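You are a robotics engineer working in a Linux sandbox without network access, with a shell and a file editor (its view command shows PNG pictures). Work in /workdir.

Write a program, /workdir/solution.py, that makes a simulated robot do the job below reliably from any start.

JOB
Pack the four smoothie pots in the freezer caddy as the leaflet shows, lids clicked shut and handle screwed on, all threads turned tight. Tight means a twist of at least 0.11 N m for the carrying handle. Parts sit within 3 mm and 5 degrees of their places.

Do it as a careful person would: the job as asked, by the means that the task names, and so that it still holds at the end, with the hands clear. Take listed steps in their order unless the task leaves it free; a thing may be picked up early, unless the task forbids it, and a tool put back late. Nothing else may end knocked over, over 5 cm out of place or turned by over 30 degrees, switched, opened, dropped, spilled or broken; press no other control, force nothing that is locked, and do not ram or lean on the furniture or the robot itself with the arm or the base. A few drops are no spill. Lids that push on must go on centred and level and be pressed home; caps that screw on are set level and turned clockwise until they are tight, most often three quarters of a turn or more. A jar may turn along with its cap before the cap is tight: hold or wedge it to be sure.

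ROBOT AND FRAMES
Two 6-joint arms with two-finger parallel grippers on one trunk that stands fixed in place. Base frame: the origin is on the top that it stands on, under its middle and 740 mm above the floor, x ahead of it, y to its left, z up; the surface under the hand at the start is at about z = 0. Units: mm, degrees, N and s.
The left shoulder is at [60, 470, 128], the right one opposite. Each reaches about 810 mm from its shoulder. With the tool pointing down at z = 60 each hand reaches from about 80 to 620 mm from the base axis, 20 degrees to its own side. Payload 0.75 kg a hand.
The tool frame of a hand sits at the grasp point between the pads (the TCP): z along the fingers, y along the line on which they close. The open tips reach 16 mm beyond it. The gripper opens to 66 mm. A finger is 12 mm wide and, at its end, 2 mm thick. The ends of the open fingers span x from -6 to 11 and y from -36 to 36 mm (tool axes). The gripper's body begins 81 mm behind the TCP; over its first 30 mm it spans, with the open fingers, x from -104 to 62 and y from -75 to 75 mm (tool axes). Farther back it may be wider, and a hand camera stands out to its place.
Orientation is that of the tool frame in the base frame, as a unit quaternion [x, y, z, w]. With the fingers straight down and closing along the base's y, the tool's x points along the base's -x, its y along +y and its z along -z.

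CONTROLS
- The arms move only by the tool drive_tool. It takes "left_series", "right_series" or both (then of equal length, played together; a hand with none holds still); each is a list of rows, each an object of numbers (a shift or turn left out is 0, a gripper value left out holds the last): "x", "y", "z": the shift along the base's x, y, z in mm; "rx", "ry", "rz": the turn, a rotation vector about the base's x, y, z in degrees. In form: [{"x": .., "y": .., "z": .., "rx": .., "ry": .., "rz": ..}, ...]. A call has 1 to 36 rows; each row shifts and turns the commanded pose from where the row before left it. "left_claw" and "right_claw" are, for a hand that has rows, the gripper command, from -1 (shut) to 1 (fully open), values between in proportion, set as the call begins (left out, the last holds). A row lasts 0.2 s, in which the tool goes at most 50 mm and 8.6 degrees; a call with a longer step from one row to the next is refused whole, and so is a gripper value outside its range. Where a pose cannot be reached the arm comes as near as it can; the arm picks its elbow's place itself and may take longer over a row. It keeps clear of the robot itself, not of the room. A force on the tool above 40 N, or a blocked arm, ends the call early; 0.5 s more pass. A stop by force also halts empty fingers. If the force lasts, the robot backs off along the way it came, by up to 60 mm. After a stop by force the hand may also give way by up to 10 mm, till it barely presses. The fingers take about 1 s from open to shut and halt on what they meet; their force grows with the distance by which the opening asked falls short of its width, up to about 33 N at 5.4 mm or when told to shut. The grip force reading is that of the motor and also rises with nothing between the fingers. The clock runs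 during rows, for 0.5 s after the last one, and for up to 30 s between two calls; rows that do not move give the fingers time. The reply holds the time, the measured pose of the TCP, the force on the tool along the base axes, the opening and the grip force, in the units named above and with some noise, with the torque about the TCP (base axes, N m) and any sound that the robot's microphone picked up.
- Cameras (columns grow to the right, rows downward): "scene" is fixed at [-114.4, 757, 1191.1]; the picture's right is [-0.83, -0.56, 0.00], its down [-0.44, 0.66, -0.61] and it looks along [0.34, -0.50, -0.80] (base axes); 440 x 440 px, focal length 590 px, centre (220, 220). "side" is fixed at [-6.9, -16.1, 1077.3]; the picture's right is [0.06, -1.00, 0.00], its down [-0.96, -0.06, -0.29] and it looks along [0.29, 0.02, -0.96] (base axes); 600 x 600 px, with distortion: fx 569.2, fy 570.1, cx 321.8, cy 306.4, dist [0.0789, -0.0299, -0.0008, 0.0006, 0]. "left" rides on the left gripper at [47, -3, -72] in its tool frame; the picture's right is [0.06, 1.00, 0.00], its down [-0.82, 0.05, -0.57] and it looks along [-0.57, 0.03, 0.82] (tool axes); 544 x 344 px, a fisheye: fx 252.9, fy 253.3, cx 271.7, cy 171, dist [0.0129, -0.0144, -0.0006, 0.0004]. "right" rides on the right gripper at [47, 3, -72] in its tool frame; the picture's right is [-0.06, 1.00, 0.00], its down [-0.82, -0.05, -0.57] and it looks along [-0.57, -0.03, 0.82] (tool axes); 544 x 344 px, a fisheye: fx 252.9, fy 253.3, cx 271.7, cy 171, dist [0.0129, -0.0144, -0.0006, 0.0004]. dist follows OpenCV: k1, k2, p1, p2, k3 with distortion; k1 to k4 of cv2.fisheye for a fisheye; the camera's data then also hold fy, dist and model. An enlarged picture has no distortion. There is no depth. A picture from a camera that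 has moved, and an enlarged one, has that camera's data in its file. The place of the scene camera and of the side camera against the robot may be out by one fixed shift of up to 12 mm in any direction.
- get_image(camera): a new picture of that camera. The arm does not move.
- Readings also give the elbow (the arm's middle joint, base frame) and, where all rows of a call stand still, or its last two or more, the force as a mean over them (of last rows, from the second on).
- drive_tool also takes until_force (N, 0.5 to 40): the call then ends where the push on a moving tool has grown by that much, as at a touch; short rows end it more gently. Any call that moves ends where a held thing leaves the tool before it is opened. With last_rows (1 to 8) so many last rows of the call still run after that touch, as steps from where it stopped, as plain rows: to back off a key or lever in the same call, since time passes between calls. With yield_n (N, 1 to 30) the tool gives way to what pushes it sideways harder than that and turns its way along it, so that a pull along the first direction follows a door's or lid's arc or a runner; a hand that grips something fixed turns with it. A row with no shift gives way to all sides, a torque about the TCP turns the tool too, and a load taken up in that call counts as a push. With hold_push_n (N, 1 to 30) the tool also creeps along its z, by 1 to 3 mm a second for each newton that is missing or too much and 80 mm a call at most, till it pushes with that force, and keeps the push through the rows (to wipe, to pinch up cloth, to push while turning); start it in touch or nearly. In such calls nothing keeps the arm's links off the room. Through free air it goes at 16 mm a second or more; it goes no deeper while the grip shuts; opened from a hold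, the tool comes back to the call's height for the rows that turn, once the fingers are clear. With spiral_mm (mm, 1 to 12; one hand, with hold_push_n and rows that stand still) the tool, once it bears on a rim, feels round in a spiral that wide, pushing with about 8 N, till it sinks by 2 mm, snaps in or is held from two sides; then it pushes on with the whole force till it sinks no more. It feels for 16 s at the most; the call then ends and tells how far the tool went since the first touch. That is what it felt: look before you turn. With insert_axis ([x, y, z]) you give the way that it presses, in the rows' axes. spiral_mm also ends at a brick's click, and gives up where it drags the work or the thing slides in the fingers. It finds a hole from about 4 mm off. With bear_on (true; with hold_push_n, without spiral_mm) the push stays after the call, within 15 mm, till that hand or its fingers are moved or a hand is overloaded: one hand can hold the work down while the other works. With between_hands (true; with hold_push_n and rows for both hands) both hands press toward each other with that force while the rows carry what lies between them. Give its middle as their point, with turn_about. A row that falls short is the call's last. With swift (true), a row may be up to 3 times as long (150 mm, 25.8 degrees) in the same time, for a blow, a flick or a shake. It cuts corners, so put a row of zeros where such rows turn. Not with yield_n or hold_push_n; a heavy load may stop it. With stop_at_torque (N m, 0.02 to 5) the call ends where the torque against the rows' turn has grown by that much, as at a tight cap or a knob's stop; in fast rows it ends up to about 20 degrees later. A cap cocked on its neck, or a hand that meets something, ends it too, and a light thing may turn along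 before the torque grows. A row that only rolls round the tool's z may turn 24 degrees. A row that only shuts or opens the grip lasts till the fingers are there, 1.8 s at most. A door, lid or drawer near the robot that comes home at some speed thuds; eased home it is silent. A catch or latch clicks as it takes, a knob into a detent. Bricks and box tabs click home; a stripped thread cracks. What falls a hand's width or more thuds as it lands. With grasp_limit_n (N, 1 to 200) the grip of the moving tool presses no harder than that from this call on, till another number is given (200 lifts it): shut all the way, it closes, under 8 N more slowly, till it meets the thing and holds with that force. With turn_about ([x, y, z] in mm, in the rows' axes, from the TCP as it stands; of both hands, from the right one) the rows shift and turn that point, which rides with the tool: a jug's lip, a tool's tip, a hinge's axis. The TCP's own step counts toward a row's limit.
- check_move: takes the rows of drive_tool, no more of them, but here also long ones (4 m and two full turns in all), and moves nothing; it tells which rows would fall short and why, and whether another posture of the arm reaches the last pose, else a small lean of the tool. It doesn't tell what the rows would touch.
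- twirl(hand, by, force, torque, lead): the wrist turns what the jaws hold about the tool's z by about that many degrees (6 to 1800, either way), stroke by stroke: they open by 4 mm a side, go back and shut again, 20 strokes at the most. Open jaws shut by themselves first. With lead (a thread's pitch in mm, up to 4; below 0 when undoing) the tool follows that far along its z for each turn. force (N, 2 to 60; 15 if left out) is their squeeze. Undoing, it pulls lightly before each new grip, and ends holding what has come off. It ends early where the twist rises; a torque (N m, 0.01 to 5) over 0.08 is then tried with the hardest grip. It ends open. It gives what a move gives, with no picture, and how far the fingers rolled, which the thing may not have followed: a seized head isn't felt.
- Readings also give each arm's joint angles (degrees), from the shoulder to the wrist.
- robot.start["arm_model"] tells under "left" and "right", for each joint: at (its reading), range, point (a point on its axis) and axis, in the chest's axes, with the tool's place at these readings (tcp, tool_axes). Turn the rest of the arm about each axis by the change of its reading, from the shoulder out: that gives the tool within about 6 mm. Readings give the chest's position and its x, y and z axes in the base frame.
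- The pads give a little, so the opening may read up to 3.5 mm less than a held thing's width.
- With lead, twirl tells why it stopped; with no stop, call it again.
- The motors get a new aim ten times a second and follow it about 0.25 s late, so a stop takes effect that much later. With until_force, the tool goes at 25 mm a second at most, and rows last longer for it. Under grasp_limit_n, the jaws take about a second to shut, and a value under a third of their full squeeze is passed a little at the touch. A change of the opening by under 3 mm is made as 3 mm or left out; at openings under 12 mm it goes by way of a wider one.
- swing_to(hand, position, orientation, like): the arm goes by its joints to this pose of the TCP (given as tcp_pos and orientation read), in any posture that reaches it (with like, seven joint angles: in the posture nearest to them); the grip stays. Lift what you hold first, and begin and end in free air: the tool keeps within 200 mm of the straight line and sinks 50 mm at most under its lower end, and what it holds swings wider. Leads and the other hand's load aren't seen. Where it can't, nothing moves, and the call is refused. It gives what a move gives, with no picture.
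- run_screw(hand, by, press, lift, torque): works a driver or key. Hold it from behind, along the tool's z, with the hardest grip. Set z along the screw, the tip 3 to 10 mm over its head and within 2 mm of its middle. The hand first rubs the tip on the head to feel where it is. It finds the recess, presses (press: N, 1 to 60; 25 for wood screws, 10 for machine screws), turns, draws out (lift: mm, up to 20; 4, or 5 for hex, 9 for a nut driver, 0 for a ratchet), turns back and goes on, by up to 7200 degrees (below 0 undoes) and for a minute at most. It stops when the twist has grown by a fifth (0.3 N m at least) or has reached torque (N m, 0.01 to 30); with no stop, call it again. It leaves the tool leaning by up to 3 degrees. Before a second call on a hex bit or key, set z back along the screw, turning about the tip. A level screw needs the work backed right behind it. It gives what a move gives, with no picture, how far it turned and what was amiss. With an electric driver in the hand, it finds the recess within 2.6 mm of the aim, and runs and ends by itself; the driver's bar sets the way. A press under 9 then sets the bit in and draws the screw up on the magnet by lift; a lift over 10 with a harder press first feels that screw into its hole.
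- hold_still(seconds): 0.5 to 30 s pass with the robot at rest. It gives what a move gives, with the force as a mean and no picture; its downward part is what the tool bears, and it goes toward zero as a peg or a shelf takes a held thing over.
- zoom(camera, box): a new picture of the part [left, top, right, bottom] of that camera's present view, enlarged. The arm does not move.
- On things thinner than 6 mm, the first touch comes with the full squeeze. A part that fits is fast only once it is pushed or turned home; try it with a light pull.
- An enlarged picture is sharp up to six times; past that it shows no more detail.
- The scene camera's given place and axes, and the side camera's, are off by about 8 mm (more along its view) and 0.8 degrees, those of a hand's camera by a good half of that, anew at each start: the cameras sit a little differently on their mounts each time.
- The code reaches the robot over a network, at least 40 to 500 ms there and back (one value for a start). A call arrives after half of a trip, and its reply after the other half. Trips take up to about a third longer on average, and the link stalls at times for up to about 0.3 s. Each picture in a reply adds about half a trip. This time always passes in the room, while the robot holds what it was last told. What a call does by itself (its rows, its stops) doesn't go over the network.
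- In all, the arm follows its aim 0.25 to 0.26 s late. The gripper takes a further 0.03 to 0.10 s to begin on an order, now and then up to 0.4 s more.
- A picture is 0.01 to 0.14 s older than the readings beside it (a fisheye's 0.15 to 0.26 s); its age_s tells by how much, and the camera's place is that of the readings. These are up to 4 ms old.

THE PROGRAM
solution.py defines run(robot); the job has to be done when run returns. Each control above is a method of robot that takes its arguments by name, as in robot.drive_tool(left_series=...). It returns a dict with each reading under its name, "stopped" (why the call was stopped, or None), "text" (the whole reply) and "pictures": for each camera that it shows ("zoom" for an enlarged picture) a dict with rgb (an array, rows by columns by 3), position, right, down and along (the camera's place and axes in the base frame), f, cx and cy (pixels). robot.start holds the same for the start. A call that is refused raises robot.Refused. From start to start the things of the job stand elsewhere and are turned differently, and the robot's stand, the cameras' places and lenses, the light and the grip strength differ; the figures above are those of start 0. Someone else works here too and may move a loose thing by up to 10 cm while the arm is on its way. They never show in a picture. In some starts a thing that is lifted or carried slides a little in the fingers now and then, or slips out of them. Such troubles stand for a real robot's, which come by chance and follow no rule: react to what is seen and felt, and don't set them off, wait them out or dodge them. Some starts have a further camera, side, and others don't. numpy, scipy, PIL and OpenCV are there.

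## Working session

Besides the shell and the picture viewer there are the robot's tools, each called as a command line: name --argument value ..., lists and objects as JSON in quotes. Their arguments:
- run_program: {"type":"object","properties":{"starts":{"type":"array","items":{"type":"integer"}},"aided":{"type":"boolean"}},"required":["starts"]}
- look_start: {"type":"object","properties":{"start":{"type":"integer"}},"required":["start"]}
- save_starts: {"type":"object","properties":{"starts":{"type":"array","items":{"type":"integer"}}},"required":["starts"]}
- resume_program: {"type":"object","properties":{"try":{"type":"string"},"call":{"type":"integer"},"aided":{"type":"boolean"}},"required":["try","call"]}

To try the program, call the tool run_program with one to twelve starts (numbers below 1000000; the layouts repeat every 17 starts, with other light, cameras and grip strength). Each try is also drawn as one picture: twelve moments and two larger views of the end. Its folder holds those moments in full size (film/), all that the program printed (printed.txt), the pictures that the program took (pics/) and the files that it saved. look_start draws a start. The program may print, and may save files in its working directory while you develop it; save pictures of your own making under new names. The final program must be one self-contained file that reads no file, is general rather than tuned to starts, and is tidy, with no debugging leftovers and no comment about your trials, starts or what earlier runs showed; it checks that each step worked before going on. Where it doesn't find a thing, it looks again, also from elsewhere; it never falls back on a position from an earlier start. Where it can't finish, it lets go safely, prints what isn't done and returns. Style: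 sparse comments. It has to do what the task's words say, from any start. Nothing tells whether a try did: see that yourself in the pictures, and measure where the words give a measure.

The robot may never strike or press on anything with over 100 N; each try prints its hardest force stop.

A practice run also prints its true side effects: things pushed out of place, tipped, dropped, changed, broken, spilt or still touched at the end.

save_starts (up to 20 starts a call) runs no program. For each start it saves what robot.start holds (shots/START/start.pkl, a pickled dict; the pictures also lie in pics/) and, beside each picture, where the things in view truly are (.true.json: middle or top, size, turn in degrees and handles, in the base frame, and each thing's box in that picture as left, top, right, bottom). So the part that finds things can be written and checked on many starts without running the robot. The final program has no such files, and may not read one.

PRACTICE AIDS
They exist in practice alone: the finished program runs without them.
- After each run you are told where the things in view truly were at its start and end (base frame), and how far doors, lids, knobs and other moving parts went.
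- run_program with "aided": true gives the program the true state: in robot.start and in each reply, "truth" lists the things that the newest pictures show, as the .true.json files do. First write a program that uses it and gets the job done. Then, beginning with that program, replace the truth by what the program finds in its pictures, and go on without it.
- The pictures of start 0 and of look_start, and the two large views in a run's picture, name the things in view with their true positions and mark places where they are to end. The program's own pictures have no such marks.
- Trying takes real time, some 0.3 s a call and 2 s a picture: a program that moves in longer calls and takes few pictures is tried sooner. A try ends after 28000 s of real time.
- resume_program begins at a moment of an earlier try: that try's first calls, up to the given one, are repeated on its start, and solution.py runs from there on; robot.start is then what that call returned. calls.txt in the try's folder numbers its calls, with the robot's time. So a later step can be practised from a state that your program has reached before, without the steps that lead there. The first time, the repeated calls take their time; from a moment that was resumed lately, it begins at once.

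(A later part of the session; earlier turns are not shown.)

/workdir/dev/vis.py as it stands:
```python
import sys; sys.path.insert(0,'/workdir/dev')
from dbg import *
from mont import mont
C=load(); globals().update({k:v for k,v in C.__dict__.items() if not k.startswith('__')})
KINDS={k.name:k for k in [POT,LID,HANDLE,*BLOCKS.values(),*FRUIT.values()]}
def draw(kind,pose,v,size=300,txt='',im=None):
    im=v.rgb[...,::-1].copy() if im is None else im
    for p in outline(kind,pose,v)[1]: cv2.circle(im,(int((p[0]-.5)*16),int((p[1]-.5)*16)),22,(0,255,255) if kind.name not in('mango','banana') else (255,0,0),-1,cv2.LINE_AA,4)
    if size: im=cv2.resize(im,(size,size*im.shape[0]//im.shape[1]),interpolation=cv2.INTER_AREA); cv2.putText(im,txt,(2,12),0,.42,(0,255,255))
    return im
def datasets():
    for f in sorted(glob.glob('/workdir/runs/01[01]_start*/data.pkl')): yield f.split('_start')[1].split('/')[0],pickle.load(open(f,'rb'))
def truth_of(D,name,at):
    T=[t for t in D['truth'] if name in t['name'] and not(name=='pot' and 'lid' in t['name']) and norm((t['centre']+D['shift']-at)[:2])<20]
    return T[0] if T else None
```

```bash
cd /workdir && awk '($1>=322 && $1<=364)||($1>=400 && $1<=445)||($1>=715 && $1<=741)||($1>=843 && $1<=889)||($1>=1008 && $1<=1032)' runs/032_start4/out.txt | grep -v "  caddy" | cut -c1-150; echo; awk '($1>=208 && $1<=321)||($1>=455 && $1<=491)' runs/032_start5/out.txt | grep -v "  caddy" | cut -c1-150
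```

```text
 325   gripped [-0.87 -0.22 -0.71  0.03  0.05 -0.2 ] w 37.4 [ 35.2  -23.78 155.12  -1.6   33.2    1.  ]
 326   reference 0.6 [-0.16 -0.07 -0.02 -0.    0.   -0.  ] #58
 330   SLID [ 0.37  0.97 -2.16 -0.    0.    0.  ]
 330   SLID [ 0.81  1.43 -3.08  0.   -0.    0.  ]
 330   in hand 0.85 w 37.1 [0. 0. 0. 0. 0. 0.] #59
 330   load at [ 0.47  3.66 22.72] TRUE [ 0.4   3.95 23.  ]
 335   in hand 0.89 w 37.1 [-0.03 -0.03  0.01  0.   -0.   -0.  ] #60
 335   load at [ 0.18 -0.1  10.86] TRUE [ 0.68 -0.04 12.  ]
 335   lined up [-0.2  -0.06  1.15  0.46 -0.08  0.1 ] [65.58 38.97 55.44 -1.57 70.62  1.06]
 340   in hand 0.7 w 37.1 [ 0.06 -0.07  0.01  0.   -0.   -0.  ] #61
 340   load at [ 0.48 -0.44  0.62] TRUE [ 0.68 -0.04  0.98]
 348   in hand 0.72 w 37.1 [ 0.04 -0.08  0.01  0.   -0.   -0.  ] #62
 348   load at [ 0.79 -0.36 -0.01] TRUE [ 0.68 -0.04  0.98]
 357   in hand 0.71 w 37.1 [ 0.04 -0.06  0.02  0.   -0.   -0.  ] #63
 357   load at [ 0.34 -0.25  0.14] TRUE [ 0.68 -0.04  0.98]
 357   lined up [-0.33  0.37 -0.12 -0.27 -0.   -0.12] [65.49 38.48 59.38 -1.32 66.2   0.72]
 364   under pot 0.44 [0.38 0.51]
 364   seated spinach block 0.87 [-0.23 -0.88 -0.16] tilt 0.8 yaw 2.6 right 16 TRUE [ 0.68 -0.04 -0.05] #64
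 364   stack 1.3 [ 0.38  0.51 -0.1  -0.75]
 364 === STEP 7 carrot block in its pot t=646 real 555
 410   gripped [-0.29 -0.66 -0.37  0.13 -0.1  -0.16] w 37.4 [84.02 43.93 59.92  1.51 77.8  60.8 ]
 411   reference 0.74 [-0.31  0.08 -0.11 -0.   -0.    0.  ] #73
 412    text drive_tool ['stopped in row 5 (left hand): the held thing left the tool; the commanded pose is now the measured one']
 412 TROUBLE the left arm was stopped: stopped in row 5 (left hand): the held thing left the tool; the commanded pose is now the measured one
 420   inspect carrot block 0.92 [106.79 -69.35  11.31] tilt 0.5 #74
 422   inspect carrot block 0.86 [106.97 -69.    10.87] tilt 0.6 #75
 422 plan carrot block direct 0.6743046054808035 ('left', 0) relay inf False
 427   above 0.94 [-0.56 -1.72  1.91 -0.01  0.02 -0.07] #76
 436   gripped [ 0.3  -0.31  0.79  0.19 -0.19  0.09] w 37.8 [84.   44.06 59.78  1.8  78.21 60.6 ]
 437   reference 0.63 [ 0.38  0.14  0.13 -0.    0.    0.  ] #77
 438    text drive_tool ['stopped in row 5 (left hand): the held thing left the tool; the commanded pose is now the measured one']
 438 TROUBLE the left arm was stopped: stopped in row 5 (left hand): the held thing left the tool; the commanded pose is now the measured one
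 715   in hand 0.74 w 21.0 [ 0.03  0.05  0.04  0.   -0.01  0.  ] #135
 715   load at [ 0.16 -0.74 -0.3 ] TRUE [ 0.18 -0.68  0.01]
 722   in hand 0.76 w 21.0 [ 0.03  0.06  0.04  0.   -0.    0.  ] #136
 722   load at [-0.32 -0.11  1.13] TRUE [0.12 0.32 2.01]
 728   in hand 0.75 w 21.0 [ 0.03  0.03  0.04 -0.   -0.    0.  ] #137
 728   load at [ 0.2  -0.4   0.63] TRUE [0.12 0.32 1.01]
 728   lined up [-0.13  0.44 -0.63 -0.09  0.09 -0.03] [49.66 40.83 56.14  1.69 85.12 46.69]
 732    text drive_tool ['stopped in row 2 (left hand): the held thing left the tool; the commanded pose is now the measured one']
 732 TROUBLE the left arm was stopped: stopped in row 2 (left hand): the held thing left the tool; the commanded pose is now the measured one
 741   under carrot block 0.97 [-0.33 -0.36]
 741   under pot 0.67 [-0.12 -0.15]
 741   seated mango 0.66 [-0.06  0.94 -0.09] tilt 2.5 yaw -0.4 left 0 TRUE [0.05 1.32 0.1 ] #138
 741   stack 1.2 [-0.12 -0.15 -0.33 -0.36 -0.15  0.8 ]
 741 === STEP 12 strawberry in its pot t=1309 real 1065
 845   gripped [-0.23 -0.46  0.12  0.26 -0.01  0.19] w 30.1 [ 53.72   8.23 120.09  -1.99  44.58   2.2 ]
 846   reference 0.51 [-0.32  0.04 -0.12 -0.    0.    0.  ] #152
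 850   SLID [ 0.52  0.66 -3.94  0.   -0.    0.  ]
 850   in hand 0.64 w 30.1 [0. 0. 0. 0. 0. 0.] #153
 850   load at [ 1.54  0.82 21.26] TRUE [ 1.    0.08 22.  ]
 853   in hand 0.67 w 30.1 [ 0.   -0.07 -0.    0.   -0.   -0.  ] #154
 853   load at [ 0.41 -1.17 11.45] TRUE [ 0.14 -1.98 13.  ]
 853   lined up [-0.43  1.08 -1.27  0.4  -0.17 -0.33] [53.44 36.17 59.14 -1.24 78.1   0.2 ]
 857   in hand 0.72 w 30.1 [ 0.05 -0.17  0.01  0.   -0.   -0.  ] #155
 857   load at [ 0.68 -0.44  0.59] TRUE [ 0.07 -0.99  1.42]
 861   in hand 0.69 w 30.1 [ 0.08 -0.17  0.02  0.   -0.   -0.  ] #156
 861   load at [ 0.99 -0.09  0.93] TRUE [ 0.14 -1.98  2.42]
 864   in hand 0.77 w 30.1 [-0.01 -0.16 -0.02  0.   -0.   -0.  ] #157
 864   load at [ 0.6  -1.29  0.39] TRUE [ 0.14 -1.98  1.42]
 873   in hand 0.72 w 30.1 [ 0.04 -0.16  0.    0.   -0.   -0.  ] #158
 873   load at [ 0.54 -0.77  1.13] TRUE [ 0.07 -0.99  2.42]
 875   in hand 0.72 w 30.1 [ 0.07 -0.17  0.01  0.   -0.   -0.  ] #159
 875   load at [ 0.86 -0.55  0.79] TRUE [ 0.07 -0.99  2.42]
 882   in hand 0.75 w 30.1 [ 0.02 -0.17 -0.01  0.   -0.   -0.  ] #160
 882   load at [ 0.67 -0.43 -0.37] TRUE [ 0.07 -0.99  0.42]
 882   lined up [-0.56  0.39  0.37  0.15  0.04  1.28] [53.51 36.7  62.57 -1.35 73.73  1.91]
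 889   under blueberry block 0.65 [ 0.05 -0.19]
 889   under pot 0.37 [ 0.92 -0.31]
 889   seated kiwi 0.73 [1.38 0.84 0.16] tilt 0.0 yaw 1.5 right 8 TRUE [ 0.93  1.08 -0.3 ] #161
 889   stack 1.8 [ 0.44 -0.02  0.05 -0.19  1.55  0.8 ]
 889 === STEP 14 lid on the green pot t=1536 real 1244
1010   gripped [ 0.01  0.2   0.21 -0.17  0.15  0.2 ] w 58.4 [ 84.5  -12.1  149.52  25.3   43.01 -91.3 ]
1011   reference 0.95 [-0.25  0.18 -0.09 -0.2   0.18  0.04] #187
1015   SLID [ 0.46 -0.5  -3.98  0.42 -0.29 -0.02]
1015   in hand 0.9 w 58.1 [0. 0. 0. 0. 0. 0.] #188
1015   load at [ 2.97  1.82 16.86] TRUE [ 3.66  1.27 16.5 ]
1021   in hand 0.84 w 58.1 [ 0.01 -0.    0.01 -0.26 -0.25  0.15] #189
1021   load at [-1.26  1.42  3.23] TRUE [-1.33  0.92  2.5 ]
1025   in hand 0.88 w 58.1 [ 0.    0.02  0.02 -0.23 -0.28  0.12] #190
1025   load at [-0.11  0.3   8.55] TRUE [-0.26 -0.01  7.5 ]
1025   lined up [ 0.17 -0.29 -0.87  0.1   0.58  0.57] [55.51 43.12 48.64  1.98 74.9   0.29]
1032   seated lid 0.81 [-0.26  0.82  0.93] tilt 0.6 yaw -0.0 left 16 TRUE [-0.33  0.99  0.  ] #191
1032 === STEP 21 that lid clicked shut t=1792 real 1455

 208   gripped [ 0.57  0.51  0.2   0.11 -0.01 -0.15] w 51.4 [ 27.6  -24.19 147.32   2.1   56.5    0.4 ]
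 209   reference 0.68 [-0.    0.11  0.04  0.11 -0.08 -0.01] #35
 212   in hand 0.52 w 51.4 [ 0.01 -0.12 -0.02 -0.07  0.01  0.05] #36
 212   load at [-2.21  1.28 80.31] TRUE [-2.49  1.42 80.  ]
 217   in hand 0.66 w 51.4 [ 0.04  0.13 -0.   -0.37  0.02  0.  ] #37
 217   load at [-1.2   0.24 26.14] TRUE [-1.45  0.46 26.  ]
 220   in hand 0.62 w 51.4 [ 0.02  0.05 -0.03 -0.03 -0.05 -0.  ] #38
 220   load at [-0.72 -0.2  26.36] TRUE [-0.46  0.49 27.  ]
 220   lined up [-0.68 -0.01 -0.86 -0.32 -0.09  0.14] [ 75.3   17.54  92.19   1.5   70.17 -59.12]
 222   pot down 20 [-0.57 -0.09 -1.41  0.06 -0.    0.24]
 224   in hand 0.62 w 51.4 [ 0.2   0.12  0.04 -0.29  1.25 -0.04] #39
 224   load at [-0.08  0.05 17.14] TRUE [-0.46  0.49 17.  ]
 224   pot down 16 [ 0.39  0.44 -1.37 -0.36 -0.12  0.27]
 227   pot down 8 [ 4.68  2.74 -3.23  0.77 -0.12  0.22]
 230   pot down 1.5 [ 5.27  4.27 -6.45  1.58 -0.45 -0.06]
 230 TROUBLE the pot does not enter its well
 236   SLID [-1.41  1.04  0.42  6.56  9.51 -0.19]
 236   in hand 0.4 w 51.1 [0. 0. 0. 0. 0. 0.] #40
 238   set down [ 0.44 -0.73  0.8  -0.39 -0.02  0.1 ] [ 25.91 -33.91 154.68   3.51  47.6   -2.2 ]
 246   inspect pot 0.84 [219.25 385.45  38.61] tilt 0.3 #41
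 248   inspect pot 0.8 [219.28 385.64  38.76] tilt 0.3 #42
 248 plan pot direct 0.9599668968315841 ('left', 8) relay inf False
 250   above 0.8 [-0.04 -0.18  0.12 -0.17 -0.05  0.04] #43
 255   gripped [-0.16 -0.23 -0.17 -0.02 -0.25 -0.23] w 51.1 [ 27.51 -31.21 152.3    1.71  50.81   1.  ]
 256   reference 0.71 [-0.02  0.14  0.08  0.24  0.1  -0.11] #44
 259   in hand 0.58 w 51.1 [-0.02 -0.02  0.04  0.22  0.05 -0.01] #45
 259   load at [-1.74 -0.53 79.83] TRUE [-1.42 -0.54 80.  ]
 262   in hand 0.69 w 51.1 [-0.01  0.02  0.04  0.08  0.12 -0.02] #46
 262   load at [-0.56 -0.23 25.01] TRUE [-1.42 -0.54 25.  ]
 262   lined up [-0.51 -0.07  0.48 -0.27  0.08  0.55] [76.35 13.22 99.14 -1.93 60.49 22.9 ]
 265   pot down 20 [-1.58  0.5  -1.48  0.39  0.45  1.24]
 269   in hand 0.57 w 51.1 [-0.55  0.17 -0.39 -0.7  -1.8   0.05] #47
 269   load at [-2.64  1.06 20.88] TRUE [-2.49  1.42 21.  ]
 269   pot down 16 [-1.52  1.03 -4.51  0.06 -0.27  1.49]
 269 TROUBLE the pot does not enter its well
 274   in hand 0.66 w 51.1 [-0.66  0.27 -0.4  -0.95 -2.04  0.1 ] #48
 276   set down [-0.83  1.31 -0.01 -0.17 -0.28  0.11] [ 26.69 -28.81 150.77   2.99  52.29  -0.9 ]
 284   inspect pot 0.85 [219.3  384.03  39.01] tilt 0.3 #49
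 286   inspect pot 0.79 [219.47 384.13  39.08] tilt 0.4 #50
 286 plan pot direct 1.2654596950881967 ('left', -8) relay inf False
 288   above 0.87 [ 0.37 -0.24 -0.5  -0.14 -0.16 -0.07] #51
 293   gripped [-0.22 -0.14  0.16 -0.01 -0.55 -0.05] w 51.4 [ 27.79 -17.2  142.39   1.89  62.79   0.4 ]
 294   reference 0.67 [-0.17  0.15 -0.04  0.13 -0.53 -0.  ] #52
 297   in hand 0.62 w 51.1 [ 0.18  0.09  0.03 -0.2  -0.07 -0.09] #53
 297   load at [-2.23  1.16 81.91] TRUE [-2.49  1.42 82.  ]
 301   in hand 0.74 w 51.1 [ 0.3   0.02  0.01  0.06  0.12 -0.02] #54
 301   load at [-1.44  0.26 25.38] TRUE [-1.45  0.46 26.  ]
 308   in hand 0.67 w 51.1 [ 0.23  0.01  0.02  0.07 -0.02 -0.05] #55
 308   load at [-0.83 -0.29 26.37] TRUE [-0.42 -0.51 27.  ]
 308   lined up [-0.65 -0.08 -0.88 -0.63  0.18 -0.11] [  78.16   13.04   99.52   -5.16   61.24 -133.38]
 310   pot down 20 [-0.75  0.08 -0.96 -0.06  0.63  0.41]
 312   in hand 0.69 w 51.1 [ 0.19  0.06  0.03 -0.06 -0.1  -0.1 ] #56
 312   load at [-0.44 -0.02 15.55] TRUE [-0.46  0.49 16.  ]
 312   pot down 16 [ 0.06  0.04  0.12 -0.67  0.31  0.35]
 313   pot down 8 [ 0.62  0.1  -0.93  0.38  0.3   0.88]
 314   pot down 1.5 [-0.07  0.08 -0.22 -0.34  0.12  0.61]
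 321   seated pot 0.65 [-0.95  0.3  -0.18] tilt 0.5 yaw -0.0 left -8 TRUE [-0.46  0.49 -0.  ] #57
 321 === STEP 6 spinach block in its pot t=571 real 512
 455   in hand 0.47 w 37.7 [-0.05 -0.01  0.01  0.   -0.    0.  ] #89
 455   load at [-0.41 -1.38 26.45] TRUE [-0.06 -0.62 26.  ]
 457   in hand 0.53 w 37.7 [ 0.05 -0.13  0.07  0.    0.    0.  ] #90
 457   load at [-0.12  0.7  12.52] TRUE [-0.1   0.38 12.  ]
 457   lined up [-0.1   0.68 -0.47  0.04 -0.17 -0.01] [78.7  40.14 52.83 -1.8  88.76  4.46]
 461   in hand 0.49 w 37.7 [-0.04 -0.07  0.02  0.   -0.    0.  ] #91
 461   load at [ 0.63 -0.23  0.92] TRUE [0.9  0.41 0.41]
 469   SLID [ 0.25 -0.11 -4.5  -0.   -0.    0.  ]
 469   SLID [ 0.23 -0.66 -3.29 -0.   -0.   -0.  ]
 469   in hand 0.59 w 37.4 [0. 0. 0. 0. 0. 0.] #92
 469   load at [ 0.26  0.32 -3.52] TRUE [ 0.87  1.41 -2.59]
 478   in hand 0.69 w 37.4 [ 0.03 -0.17  0.03  0.   -0.    0.  ] #93
 478   load at [ 0.44 -0.1   1.86] TRUE [0.9  0.41 2.41]
 484   in hand 0.66 w 37.4 [ 0.05 -0.19  0.03  0.   -0.    0.  ] #94
 484   load at [ 0.08 -0.37  0.63] TRUE [0.9  0.41 1.41]
 484   lined up [ 0.02 -0.45 -0.63  0.22 -0.12  0.18] [78.86 40.96 53.49 -1.97 87.47  4.8 ]
 491   under pot 0.64 [-0.22 -0.04]
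 491   seated blueberry block 0.93 [-0.09 -0.08 -0.16] tilt 0.1 yaw 2.2 right 0 TRUE [-0.1   0.38 -0.05] #95
 491   stack 0.4 [-0.22 -0.04 -0.45  0.03]
 491 === STEP 10 banana in its pot t=842 real 734
```

```bash
cd /workdir && ls && wc -l src/*.py && cat dev/dbg.py && cat dev/sol_play.py && cat dev/exp.py
```

```text
dev
pics
runs
shots
solution.py
src
src_bak1
start0
  207 src/a_base.py
  309 src/b_arm.py
  109 src/c_caddy.py
  121 src/d_spot.py
  190 src/e_fit.py
  132 src/f_room.py
  147 src/g_setup.py
   91 src/h_find.py
  207 src/i_hands.py
  156 src/j_place.py
  270 src/k_job.py
 1939 total
import sys, pickle, glob, os, time, numpy as np, cv2
np.set_printoptions(suppress=True, linewidth=200, precision=2)
def load(name='core'):
    import types
    m=types.ModuleType(name); sys.modules[name]=m
    src=''.join(open(f).read() for f in sorted(glob.glob('/workdir/src/*.py')))
    open('/tmp/core_%d.py'%os.getpid(),'w').write(src)
    m.log=m.trace=lambda *a,**k:None
    exec(compile(src,'/tmp/core_%d.py'%os.getpid(),'exec'),m.__dict__); return m
def vd(v): return dict(data=v.data,pose=v.pose,tool=v.tool,width=v.width,q=getattr(v,'q',None),cast=getattr(v,'cast',None))
def dv(C,d):
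    v=C.View(d['data'],d['pose'],d['tool'],d['width']); v.q=d['q']; v.cast=d.get('cast'); return v
import sys; sys.path.insert(0,'/workdir/dev')
from exp import *
def run(robot): play(robot)
import sys
sys.path.insert(0,'/workdir/dev')
from vis import *
out=open('out.txt','w'); os.makedirs('v',exist_ok=True); N=[0]; TR=[]; CALLS=[0]; T0=time.time()
TRUTH=[None]
def truth_rel(thing,seat):
    T=TRUTH[0]
    if not T: return ()
    cad=[t for t in T if 'caddy' in t['name']]
    if not cad: return ()
    c=frame(yawed(cad[0]['yaw']),[*cad[0]['centre'][:2],0]); n=thing.kind.name
    K=[carry(inverse(c),t['centre'])-seat[:3,3] for t in T if (t['name']=='freezer pot' if n=='pot' else n in t['name'])]
    K=[k for k in K if norm(k[:2])<30]
    return ('TRUE',K[0]) if K else ()
def P(*a,view=None,truth=None):
    if truth: a=a+truth_rel(*truth)
    if view is not None:
        N[0]+=1; a=a+('#%d'%N[0],); k,p,v=view
        cv2.imwrite('v/%03d.jpg'%N[0],draw(k,p,v,None) if k is not None else v.rgb[...,::-1])
        cv2.imwrite('v/%03d.png'%N[0],v.rgb[...,::-1])
        d=vd(v); d['data']={a:b for a,b in d['data'].items() if a!='rgb'}; pickle.dump((k and k.name,p,d),open('v/%03d.pkl'%N[0],'wb'))
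    print('%4d'%CALLS[0],*a,file=out,flush=True)
C.log=P
tf=open('trace.txt','w')
def tr(a,begin,goal,aim,heading): print(a.side[0],*np.r_[begin,goal,aim,a.q,heading,a.reply[a.side+'_contact_force']].round(3),file=tf,flush=True)
C.trace=tr
class Counted:
    def __init__(s,r,base=0): s.r=r; s.start=r.start; s.Refused=r.Refused; CALLS[0]=base
    def __getattr__(s,n):
        f=getattr(s.r,n)
        def g(**k):
            CALLS[0]+=1; r=f(**k)
            if n in('zoom','get_image'): TRUTH[0]=r.get('truth')
            ex=[l for l in r['text'].split('\n') if l.strip() and not any(w in l for w in('clock','left_','right_','chest','joints allow','icture','truth'))]
            if ex and n not in('zoom','get_image'): P('   text',n,ex)
            return r
        return g
import io,traceback
class Pk(pickle.Pickler):
    def persistent_id(s,o): return o.name if isinstance(o,Kind) else 'ROBOT' if isinstance(o,Counted) else None
def save(J,fn,i=0):
    for a in J.arms: a.reply={k:v for k,v in a.reply.items() if k!='pictures'}
    with open(fn,'wb') as f: Pk(f).dump((J.__dict__,CALLS[0],i))
def restore(robot,fn):
    R=Counted(robot)
    class U(pickle.Unpickler):
        def persistent_load(s,n): return R if n=='ROBOT' else KINDS[n]
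    J=Job.__new__(Job); d,CALLS[0],i=U(open(fn,'rb')).load(); J.__dict__.update(d); return J,i
def play(robot,fn=None,stop=99):
    J,i0=restore(robot,fn) if fn else (Job(Counted(robot)),0)
    try:
        for i,(name,f) in enumerate(J.steps()):
            if i<i0: continue
            if i>=stop: break
            P('=== STEP',i,name,'t=%.0f'%max(a.reply.get('clock',0) for a in J.arms),'real %.0f'%(time.time()-T0)); save(J,'s%02d.pkl'%i,i); J.persist(f)
        if stop==99: J.stand_clear()
    except SystemExit: pass
    except Exception as e: P('FAILED',traceback.format_exc())
    save(J,'end.pkl',i); P('end',J.doubts); return J
def upgrade(J):
    for a in J.arms: a.spin=np.sign(a.axes[5]@a.home[:3,2])
    for t in J.room.things:
        if not hasattr(t,'tried'): t.tried=[]; t.share=0
    for w,c in J.centres.items():
        if not isinstance(c,list):
            J.centres[w]=[np.array(WELLS.get(w,(0,0)),float)]+[c]*any(t.kind is POT for t in J.room.in_well(w))+[(inverse(J.room.caddy)@t.pose)[:2,3] for t in J.room.in_well(w) if t.kind in BLOCKS.values()]
    return J
_restore=restore
def restore(robot,fn):
    J,i=_restore(robot,fn); return upgrade(J),i
```

```bash
cd /workdir && cat src/a_base.py src/b_arm.py
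```

```text
import re
import time
from functools import cached_property, lru_cache, partial
from itertools import product

import cv2
import numpy as np
from scipy import ndimage
from scipy.optimize import least_squares
from scipy.spatial.transform import Rotation

UP = np.array([0.0, 0.0, 1.0])
DOWN = np.diag([-1.0, 1.0, -1.0])
JOINTS = [0, 1, 3, 4, 5, 6]
OPEN = 66.0
TIP = 16.0
TAPER = 0.54
FINGER_LINE = np.array([2.3, 0.0, 0.0])


class Trouble(Exception):
    """A step that could not be done."""


# ---------------------------------------------------------------- geometry

def norm(v):
    return np.linalg.norm(v, axis=-1)


def unit(v):
    return np.asarray(v, float) / (norm(v)[..., None] + 1e-12)


def turn(vector):
    return cv2.Rodrigues(np.radians(np.asarray(vector, float)))[0]


def yawed(angle):
    return turn(UP * angle)


def rotvec(rot):
    return Rotation.from_matrix(rot).as_rotvec(degrees=True)


def angle_between(a, b):
    return np.degrees(np.arccos(np.clip(unit(a) @ unit(b), -1, 1)))


def bearing(v):
    return np.degrees(np.arctan2(v[1], v[0]))


def wrap(angle, period=360):
    return (angle + period / 2) % period - period / 2


def swing(a, b):
    """The shortest rotation that takes direction a to direction b."""
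    axis = np.cross(a, b)
    return turn(unit(axis if norm(axis) > 1e-9 else np.cross(a, [1, 0.3, 0])) * angle_between(a, b))


def frame(rot=np.eye(3), pos=(0, 0, 0)):
    out = np.eye(4)
    out[:3, :3], out[:3, 3] = rot, pos
    return out


def inverse(pose):
    return frame(pose[:3, :3].T, -pose[:3, :3].T @ pose[:3, 3])


def carry(pose, points):
    return np.asarray(points, float) @ pose[:3, :3].T + pose[:3, 3]


def moved(pose, shift=(0, 0, 0), rotation=(0, 0, 0)):
    return frame(turn(rotation) @ pose[:3, :3], pose[:3, 3] + shift)


def difference(a, b):
    """The shift and turn, in base axes, that lead from pose b to pose a."""
    return np.r_[a[:3, 3] - b[:3, 3], rotvec(a[:3, :3] @ b[:3, :3].T)]


def squared(axes):
    u, _, v = np.linalg.svd(np.array(axes, float).T)
    return u @ v


def circle(radius, z=0.0, count=48):
    a = np.arange(count) * 2 * np.pi / count
    return np.c_[radius * np.cos(a), radius * np.sin(a), np.full(count, float(z))]


def block(xs, ys, zs):
    return np.array([[x, y, z] for x in xs for y in ys for z in zs], float)


def finger_points(width, side):
    """Corners of one finger in the tool frame."""
    rings = [(TIP, 6, 0, 1.5), (-26, 23, 3, 25), (-53, 35, 5, 26), (-81, 25, 5, 26)]
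    return np.array([[x * half, side * (width / 2 + y), z]
                     for z, half, *ys in rings for x in (-1, 1) for y in ys])


@lru_cache
def finger_end(width, side):
    """Points over the tapered end of one finger, more exactly."""
    return np.array([[x * half, side * (width / 2 + y), TIP - d] for d in range(43)
                     for half, y in ((6 + 0.405 * d, 0), (5, 2 + TAPER * d)) for x in (-1, 0, 1)])


# ---------------------------------------------------------------- pictures

def chroma(rgb):
    """Log of red and of blue over green: shade leaves them nearly alone."""
    log = np.log(rgb.astype(np.float32) + 8)
    return np.stack([log[..., 0] - log[..., 1], log[..., 2] - log[..., 1]], -1)


class View:
    """A picture with its camera's pose in the base frame."""

    def __init__(self, picture, pose, tool=None, width=OPEN):
        self.data, self.pose, self.tool, self.width = picture, pose, tool, width
        self.rgb, self.cast, self.weighted = picture.get("rgb"), np.zeros(2), {}

    @cached_property
    def tones(self):
        """Chroma without the camera's colour cast, and a little of the brightness."""
        brightness = np.log(self.rgb[..., 1:2].astype(np.float32) + 8)
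        return np.concatenate([chroma(self.rgb) - self.cast, 0.3 * brightness], -1).astype(np.float32)

    def pixels(self, local):
        d = self.data
        r = norm(local[..., :2]) + 1e-9
        if d.get("model") == "fisheye":
            a = np.minimum(np.arctan2(r, local[..., 2]), 1.5)
            scale = a * (1 + sum(k * a ** (2 * i + 2) for i, k in enumerate(d["dist"]))) / r
        else:
            scale = 1 / np.maximum(local[..., 2], 1e-3)
        return local[..., :2] * scale[..., None] * [d["f"], d.get("fy", d["f"])] + [d["cx"], d["cy"]]

    def project(self, points):
        return self.pixels(carry(inverse(self.pose), points))

    def rays(self, uv):
        """Directions in the camera's frame; for enlarged pictures."""
        xy = (np.asarray(uv, float) - [self.data["cx"], self.data["cy"]]) / self.data["f"]
        return np.concatenate([xy, np.ones_like(xy[..., :1])], -1)

    @cached_property
    def free(self):
        """1 where the picture shows the scene, 0 on the fingers and outside the lens."""
        mask = np.ones(self.rgb.shape[:2], np.uint8)
        if self.data.get("model") == "fisheye":
            v, u = np.indices(mask.shape)
            mask[np.hypot(u - self.data["cx"], v - self.data["cy"]) > self.data["f"] * 1.02] = 0
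        for side in (-1, 1):
            corners = finger_points(self.width, side)[:12]
            t = np.linspace(0, 1, 6)[:, None, None]
            edges = np.concatenate([corners[a:a + 4] * (1 - t) + corners[a + 4:a + 8] * t for a in (0, 4)])
            uv = np.clip(self.project(carry(self.tool, edges.reshape(-1, 3))), -4000, 4000)
            cv2.fillConvexPoly(mask, cv2.convexHull(uv.round().astype(np.int32)), 0)
        return cv2.erode(mask, np.ones((3, 3), np.uint8), iterations=int(1 + self.data["f"] / 120)).astype(np.float32)


def sample(image, uv):
    uv = (np.clip(uv, -1e4, 1e4) - 0.5).astype(np.float32)
    return cv2.remap(image, uv[..., 0], uv[..., 1], cv2.INTER_LINEAR)


def ground(centre, half, step, z):
    """A square grid of points on a level plane."""
    g = np.arange(-half, half + step / 2, step)
    x, y = np.meshgrid(centre[0] + g, centre[1] + g, indexing="ij")
    return np.stack([x, y, np.full_like(x, z)], -1)


def outward(view, points, tangents, outs):
    """Pixels of contour points, and the picture's normals there."""
    uv = view.project(points)
    along = view.project(points + 0.1 * tangents) - uv
    normals = unit(np.c_[along[:, 1], -along[:, 0]])
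    return uv, normals * np.sign(((view.project(points + 0.1 * outs) - uv) * normals).sum(1))[:, None]


def slopes(image, free, uv, normals, reach, blur=0.9):
    """Along each normal: how fast a grey image falls, or a colour image changes."""
    steps = np.arange(-reach - 2, reach + 2.01, 0.5)
    lines = uv[:, None] + steps[None, :, None] * normals[:, None]
    fall = -2 * ndimage.gaussian_filter1d(sample(image, lines), 2 * blur, axis=1, order=1, mode="nearest")
    if fall.ndim == 3:
        fall = norm(fall)
    return steps, fall * (ndimage.minimum_filter1d(sample(free, lines), 9, axis=1) > 0.99)


def find_edges(image, free, uv, normals, reach, floor, blur=0.9):
    """Follows each normal to the best edge nearby; gives the points and which are sound."""
    steps, fall = slopes(image, free, uv, normals, reach, blur)
    best = np.argmax((fall * np.exp(-0.5 * (steps / reach) ** 2))[:, 4:-4], 1) + 4
    before, at, after = (fall[np.arange(len(uv)), best + i] for i in (-1, 0, 1))
    offset = steps[best] + np.clip(0.25 * (after - before) / np.maximum(2 * at - before - after, 1e-9), -1, 1)
    return uv + offset[:, None] * normals, (at > floor) & (before > 0) & (after > 0)


# ---------------------------------------------------------------- arms

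WRIST = np.array([0.0, 0.0, -200.0])
CRANK = 11.3
STIFFNESS = np.array([0.75, 4.6, 4.0, 0.18, 0.65, 0.18])
STILL = np.zeros(6)
FEWEST_FIRST = sorted(np.ndindex(*[2] * 6), key=lambda moving: np.dot(moving, [1, 2, 2.2, 1.2, 1.1, 0.5]))


class Arm:
    """One arm: its kinematics, its calibration, and moves that allow for the joints' friction."""

    def __init__(self, robot, side):
        self.robot, self.side = robot, side
        start = robot.start
        model = start["arm_model"][side]
        chest = np.round(start["chest position"])
        self.at = np.array(model["at"])[JOINTS]
        self.limits = np.array(model["range"])[JOINTS]
        self.points = np.array(model["point"])[JOINTS] + chest
        self.axes = unit(np.array(model["axis"])[JOINTS])
        self.home = frame(squared(model["tool_axes"]), model["tcp"] + chest)
        self.shoulder = self.points[1]
        self.sign = np.sign(self.shoulder[1])
        self.spin = np.sign(self.axes[5] @ self.home[:3, 2])
        self.lens = {k: v for k, v in start["pictures"][side].items() if k != "rgb"}
        self.given_mount = inverse(self.home) @ self.given_pose(self.lens)
        self.mount = self.given_mount
        self.offset, self.flange = np.zeros(6), frame(pos=FINGER_LINE)
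        self.trim = np.zeros((2, 6))
        self.aim, self.cast = None, np.zeros(2)
        self.load, self.sounds = None, []
        self.take(start)

    @staticmethod
    def given_pose(picture):
        return frame(squared([picture[k] for k in ("right", "down", "along")]), picture["position"])

    def chain(self, q):
        pose, points, axes = np.eye(4), [], []
        for point, axis, angle in zip(self.points, self.axes, q - self.at):
            points.append(carry(pose, point))
            axes.append(pose[:3, :3] @ axis)
            rot = turn(axis * angle)
            pose = pose @ frame(rot, point - rot @ point)
        return pose @ self.home, np.array(points), np.array(axes)

    def jacobian(self, q):
        pose, points, axes = self.chain(q)
        return pose, np.r_[np.radians(np.cross(axes, pose[:3, 3] - points)).T, axes.T]

    def joints_for(self, pose, q):
        for _ in range(25):
            now, jac = self.jacobian(q)
            step = np.linalg.solve(jac.T @ jac + 1e-6 * np.eye(6), jac.T @ difference(pose, now))
            q = q + step * min(1, 20 / (abs(step).max() + 1e-9))
            if abs(step).max() < 2e-3:
                return q
        return None

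    def true_pose(self, q):
        return self.chain(q + self.offset)[0] @ self.flange

    @property
    def pose(self):
        return self.true_pose(self.q)

    def azimuth(self, point):
        return bearing(point[:2] - self.shoulder[:2])

    def posed(self, point, yaw=0.0, lean=0.0):
        """A tool pose with the fingers leaning outward, turned by yaw from the arm's plane."""
        return frame(yawed(self.azimuth(np.asarray(point)) + yaw) @ turn([0, -lean, 0]) @ DOWN, point)

    def rough_joints(self, pose):
        wrist = carry(pose, WRIST) - self.shoulder
        upper, fore, span = norm(self.points[2] - self.shoulder), norm(self.points[4] - self.points[2]), norm(wrist)
        lift, bend = (np.degrees(np.arccos(np.clip((a * a + span * span - b * b) / (2 * a * span), -1, 1)))
                      for a, b in ((upper, fore), (fore, upper)))
        q = np.array([-self.sign * bearing(wrist), angle_between(wrist, UP) - lift - CRANK, lift + bend + CRANK, 0, 0, 0])
        straight, _, axes = self.chain(q)
        roll, pitch, spin = np.sign((axes[3:] @ straight[:3, :3])[[0, 1, 2], [2, 1, 2]])
        rot = straight[:3, :3].T @ pose[:3, :3]
        q[3:] = (roll * bearing(pitch * rot[:2, 2]), angle_between(rot[:, 2], UP),
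                 spin * bearing(pitch * rot[2, :2] * [-1, 1]))
        return q

    def solve(self, pose):
        """Joint readings at which the tool is truly at this pose, or None."""
        pose = pose @ inverse(self.flange)
        if norm(carry(pose, WRIST) - self.shoulder) > 598:
            return None
        q = self.rough_joints(pose)
        if q[4] < 12 or abs(q[3]) > 110:
            return None
        q = self.joints_for(pose, q)
        if q is None:
            return None
        q = q - self.offset
        return q if (q > self.limits[:, 0] + 6).all() and (q < self.limits[:, 1] - 6).all() else None

    def call(self, control, **arguments):
        try:
            return getattr(self.robot, control)(**arguments)
        except self.robot.Refused as refusal:
            self.aim = None
            raise Trouble("%s was refused: %s" % (control, refusal)) from None

    def take(self, reply):
        self.reply, self.at_rest = reply, False
        self.twist = reply[self.side + "_moment"][2]
        self.width = reply[self.side + "_width"]
        self.force = np.array(reply[self.side + "_contact_force"])
        self.sounds += re.findall(r"heard: (.*)", reply.get("text", ""))
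        q = np.array(reply[self.side + "_joint angles"])[JOINTS]
        pose, jac = self.jacobian(q)
        miss = reply[self.side + "_tcp_pos"] - pose[:3, 3]
        self.q = q + jac[:3].T @ np.linalg.solve(jac[:3] @ jac[:3].T + 25 * np.eye(3), miss)
        return reply

    def lag(self, q, heading):
        """How far the command must lead each joint that moves this way."""
        pose, points, _ = self.chain(q)
        out = unit(np.r_[points[4, :2] - self.shoulder[:2], 0])
        wrist = (points[4] - self.shoulder) @ out
        forearm = (points[4] - points[2]) @ out
        hand = (pose[:3, 3] - points[4]) @ out
        rising = np.array([0.2, 0.3 - 0.0011 * wrist, 0.1 - 0.0003 * forearm, 0.2, 0.15 - 0.0005 * hand, 0.15])
        falling = np.array([-0.2, -0.45 - 0.0046 * wrist, -0.3 - 0.0017 * forearm, -0.2, -0.25 - 0.002 * hand, -0.15])
        rising, falling = rising + self.trim[0], falling + self.trim[1]
        return (rising + falling) / 2 + heading * (rising - falling) / 2

    def drive(self, rows, claw=None, **options):
        keys = ("x", "y", "z", "rx", "ry", "rz")
        options[self.side + "_series"] = [dict(zip(keys, map(float, row))) for row in rows]
        if claw is not None:
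            options[self.side + "_claw"] = float(np.clip(2 * claw / OPEN - 1, -1, 1))
        stopped = self.take(self.call("drive_tool", **options))["stopped"]
        if stopped or "out of reach" in self.reply["text"]:
            self.aim = None
        if stopped and not ("stop_at_torque" in options and "torque" in stopped):
            raise Trouble("the %s arm was stopped: %s" % (self.side, stopped))

    def jaws(self, width, **options):
        self.drive([STILL], width, **options)
        self.drive([STILL] * 2)

    def anchor(self):
        """Gives the arm a known command where it stands."""
        aim = self.q + self.lag(self.q, 0)
        pose = self.chain(aim)[0]
        self.take(self.call(
            "swing_to", hand=self.side, position=pose[:3, 3].tolist(),
            orientation=Rotation.from_matrix(pose[:3, :3]).as_quat().tolist(),
            like=np.insert(aim, 2, 0).tolist()))
        self.aim = aim

    def route(self, begin, goal, speed):
        """Joint waypoints, one for each row, to the joints goal; reach and height change evenly."""
        first, last = self.true_pose(begin), self.true_pose(goal)
        ends = [p[:3, 3] - self.shoulder for p in (first, last)]
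        gap = difference(last, first)
        count = int(np.ceil(max(norm(gap[:3]) / speed, norm(gap[3:]) / 6, abs(goal - begin).max() / 6, 1)))
        path = []
        for t in np.arange(1, count) / count:
            q = begin + t * (goal - begin)
            pose = self.true_pose(q)
            reach = norm(ends[0][:2]) * (1 - t) + norm(ends[1][:2]) * t
            pose[:2, 3] = self.shoulder[:2] + reach * unit(pose[:2, 3] - self.shoulder[:2])
            pose[2, 3] = first[2, 3] * (1 - t) + last[2, 3] * t
            better = self.solve(pose)
            path.append(q if better is None or abs(better - q).max() > 40 else better)
        return path + [goal]

    def command(self, aims, claw=None):
        """Sends the arm through these joint commands, a row or more for each."""
        if self.aim is None:
            self.anchor()
        rows, last = [], self.chain(self.aim)[0]
        for aim in aims:
            pose = self.chain(aim)[0]
            step = difference(pose, last)
            parts = int(max(norm(step[:3]) / 48, norm(step[3:]) / 8.4)) + 1
            rows += [step / parts] * parts
            last = pose
        self.aim = aims[-1]
        for i in range(0, len(rows), 36):
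            self.drive(rows[i:i + 36], claw)

    def go(self, pose, speed=30.0, claw=None, rest=2):
        """Moves the tool to a true pose at about speed mm a row."""
        goal = self.solve(pose)
        if goal is None:
            raise Trouble("a pose is out of the %s arm's reach" % self.side)
        self.go_joints(goal, speed, claw, rest)

    def go_joints(self, goal, speed, claw=None, rest=2):
        """After the rest the command eases to where friction holds every joint still."""
        begin = previous = self.q
        aims, heading = [], np.zeros(6)
        for q in self.route(begin, goal, speed):
            heading = np.where(abs(q - previous) > 0.02, np.sign(q - previous), heading)
            aims.append(q + self.lag(q, heading))
            previous = q
        self.command(aims + aims[-1:] * rest + [goal + self.lag(goal, 0)] * (rest > 0), claw)
        trace(self, begin, goal, aims[-1], heading)  #dev
        if rest and abs(goal - self.q).max() > 4:
            self.aim = None
        elif rest:
            miss = np.clip(goal - self.q, -0.6, 0.6) * (heading != 0) * (abs(goal - self.q) < 2)
            self.trim = np.clip(self.trim + miss * (0.1 + 0.12 * np.array([heading > 0, heading < 0])), -0.9, 0.9)

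    def settle(self, pose, across, along, tries, level=0.7):
        """Corrects the pose till it is this close, moving as few joints as will do."""
        limits = np.array([across, across, along, level, level, 1.5])
        for left in range(tries, -1, -1):
            miss = difference(pose, self.pose)
            if norm(miss[:2]) < across and (abs(miss) < limits).all() or not left:
                return miss
            jac = self.jacobian(self.q)[1] / limits[:, None]
            for moving in FEWEST_FIRST:
                step = np.linalg.lstsq(jac * moving, miss / limits, rcond=1e-6)[0]
                rest = miss / limits - jac @ step
                if norm(rest[:2]) < 0.6 and abs(rest).max() < 0.9:
                    break
            if abs(step).max() > 4:
                self.go(pose, 8)
            else:
                self.go_joints(self.q + step, 8)

    def unstick(self):
        """Brings the joints back into the range in which poses can be solved."""
        if self.solve(self.pose) is None:
            q = np.clip(self.q, self.limits[:, 0] + 10, self.limits[:, 1] - 10)
            q[3:5] = np.clip(q[3:5], (-105, 15), (105, 115))
            self.go_joints(q, 10)

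    def bear_down(self, q, force):
        """Leads the joints beyond q, where the fingertips touch, so that they press straight down."""
        pose, points, axes = self.chain(q)
        lead = np.cross(axes, carry(pose, [0, 0, TIP]) - points) @ -UP * force / 1000 / STIFFNESS
        aim = q + lead + self.lag(q, np.clip(lead / [0.5, 0.1, 0.1, 0.5, 0.5, 0.5], -1, 1))
        self.command(list(np.linspace(aim if self.aim is None else self.aim, aim, 5)[1:]) + [aim] * 2)

    def roll(self, by, step, rest=0, **options):
        """Turns the last joint alone, clockwise about the tool's z; tells whether it went all the way."""
        count = int(np.ceil(abs(by) / step))
        axis = self.chain(self.q if self.aim is None else self.aim)[0][:3, 2]
        rows = [np.r_[0, 0, 0, axis * by / count]] * count + [STILL] * rest
        for i in range(0, len(rows), 36):
            self.drive(rows[i:i + 36], **options)
            if self.reply["stopped"]:
                return False
        if self.aim is not None:
            self.aim = self.aim + np.eye(6)[5] * by * self.spin
        return True

    def look(self, points=None, box=None):
        """A picture from the hand camera, enlarged to these points or this box if given."""
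        if points is not None:
            uv = View(self.lens, self.pose @ self.mount).project(points)
            size = np.array([2 * self.lens["cx"], 2 * self.lens["cy"]]).round() - 2
            side = np.clip(np.ptp(uv, axis=0).max() + 8, 60, size[1])
            corner = np.clip((uv.min(0) + uv.max(0) - side) / 2, 0, size - side)
            box = np.r_[corner, corner + side]
        if not self.at_rest:
            # A picture is older than the pose given with it.
            time.sleep(0.4)
            self.at_rest = True
        if box is None:
            picture = self.call("get_image", camera=self.side)["pictures"][self.side]
        else:
            picture = self.call("zoom", camera=self.side, box=[int(v) for v in box])["pictures"]["zoom"]
        q = self.joints_for(self.given_pose(picture) @ inverse(self.given_mount), self.q)
        view = View(picture, None, None, self.width)
        view.q = self.q = self.q if q is None else q
        return self.placed(view)

    def placed(self, view):
        view.tool = self.true_pose(view.q)
        view.pose, view.cast = view.tool @ self.mount, self.cast
        return view

    def find_fingertips(self, views):
        """Sets the camera's place on the hand from where the open fingertips show."""
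        bright = np.max([v.rgb.max(2) for v in views], 0).astype(np.float32)
        probe = View(views[0].data, self.mount)
        rays = []
        for side in (-1, 1):
            corner = np.array([6, side * (OPEN / 2 + 0.35), TIP])
            middle = probe.project(np.array([6.0, 0, TIP]))[0]
            dark = bright < 0.5 * np.median(bright[:40]) + 15
            dark[:, slice(int(middle), None) if side < 0 else slice(0, int(middle))] = False
            labels, _ = ndimage.label(ndimage.binary_opening(dark, iterations=1))
            sizes = np.bincount(labels.ravel())[1:]
            if not len(sizes):
                return False
            v, u = np.nonzero(labels == 1 + sizes.argmax())
            best = np.argsort(v + 0.45 * side * u)[:4]
            uv = np.array([u[best].mean(), v[best].mean()]) + 0.5
            if norm(uv - probe.project(corner)) > 0.2 * probe.data["f"]:
                return False
            rays.append((self.mount[:3, :3] @ unit(probe.rays(uv)), corner))
        across = [np.eye(3) - np.outer(ray, ray) for ray, _ in rays]
        place = np.linalg.solve(sum(across), sum(a @ corner for a, (_, corner) in zip(across, rays)))
        self.mount = frame(self.mount[:3, :3], place)
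        return True
```

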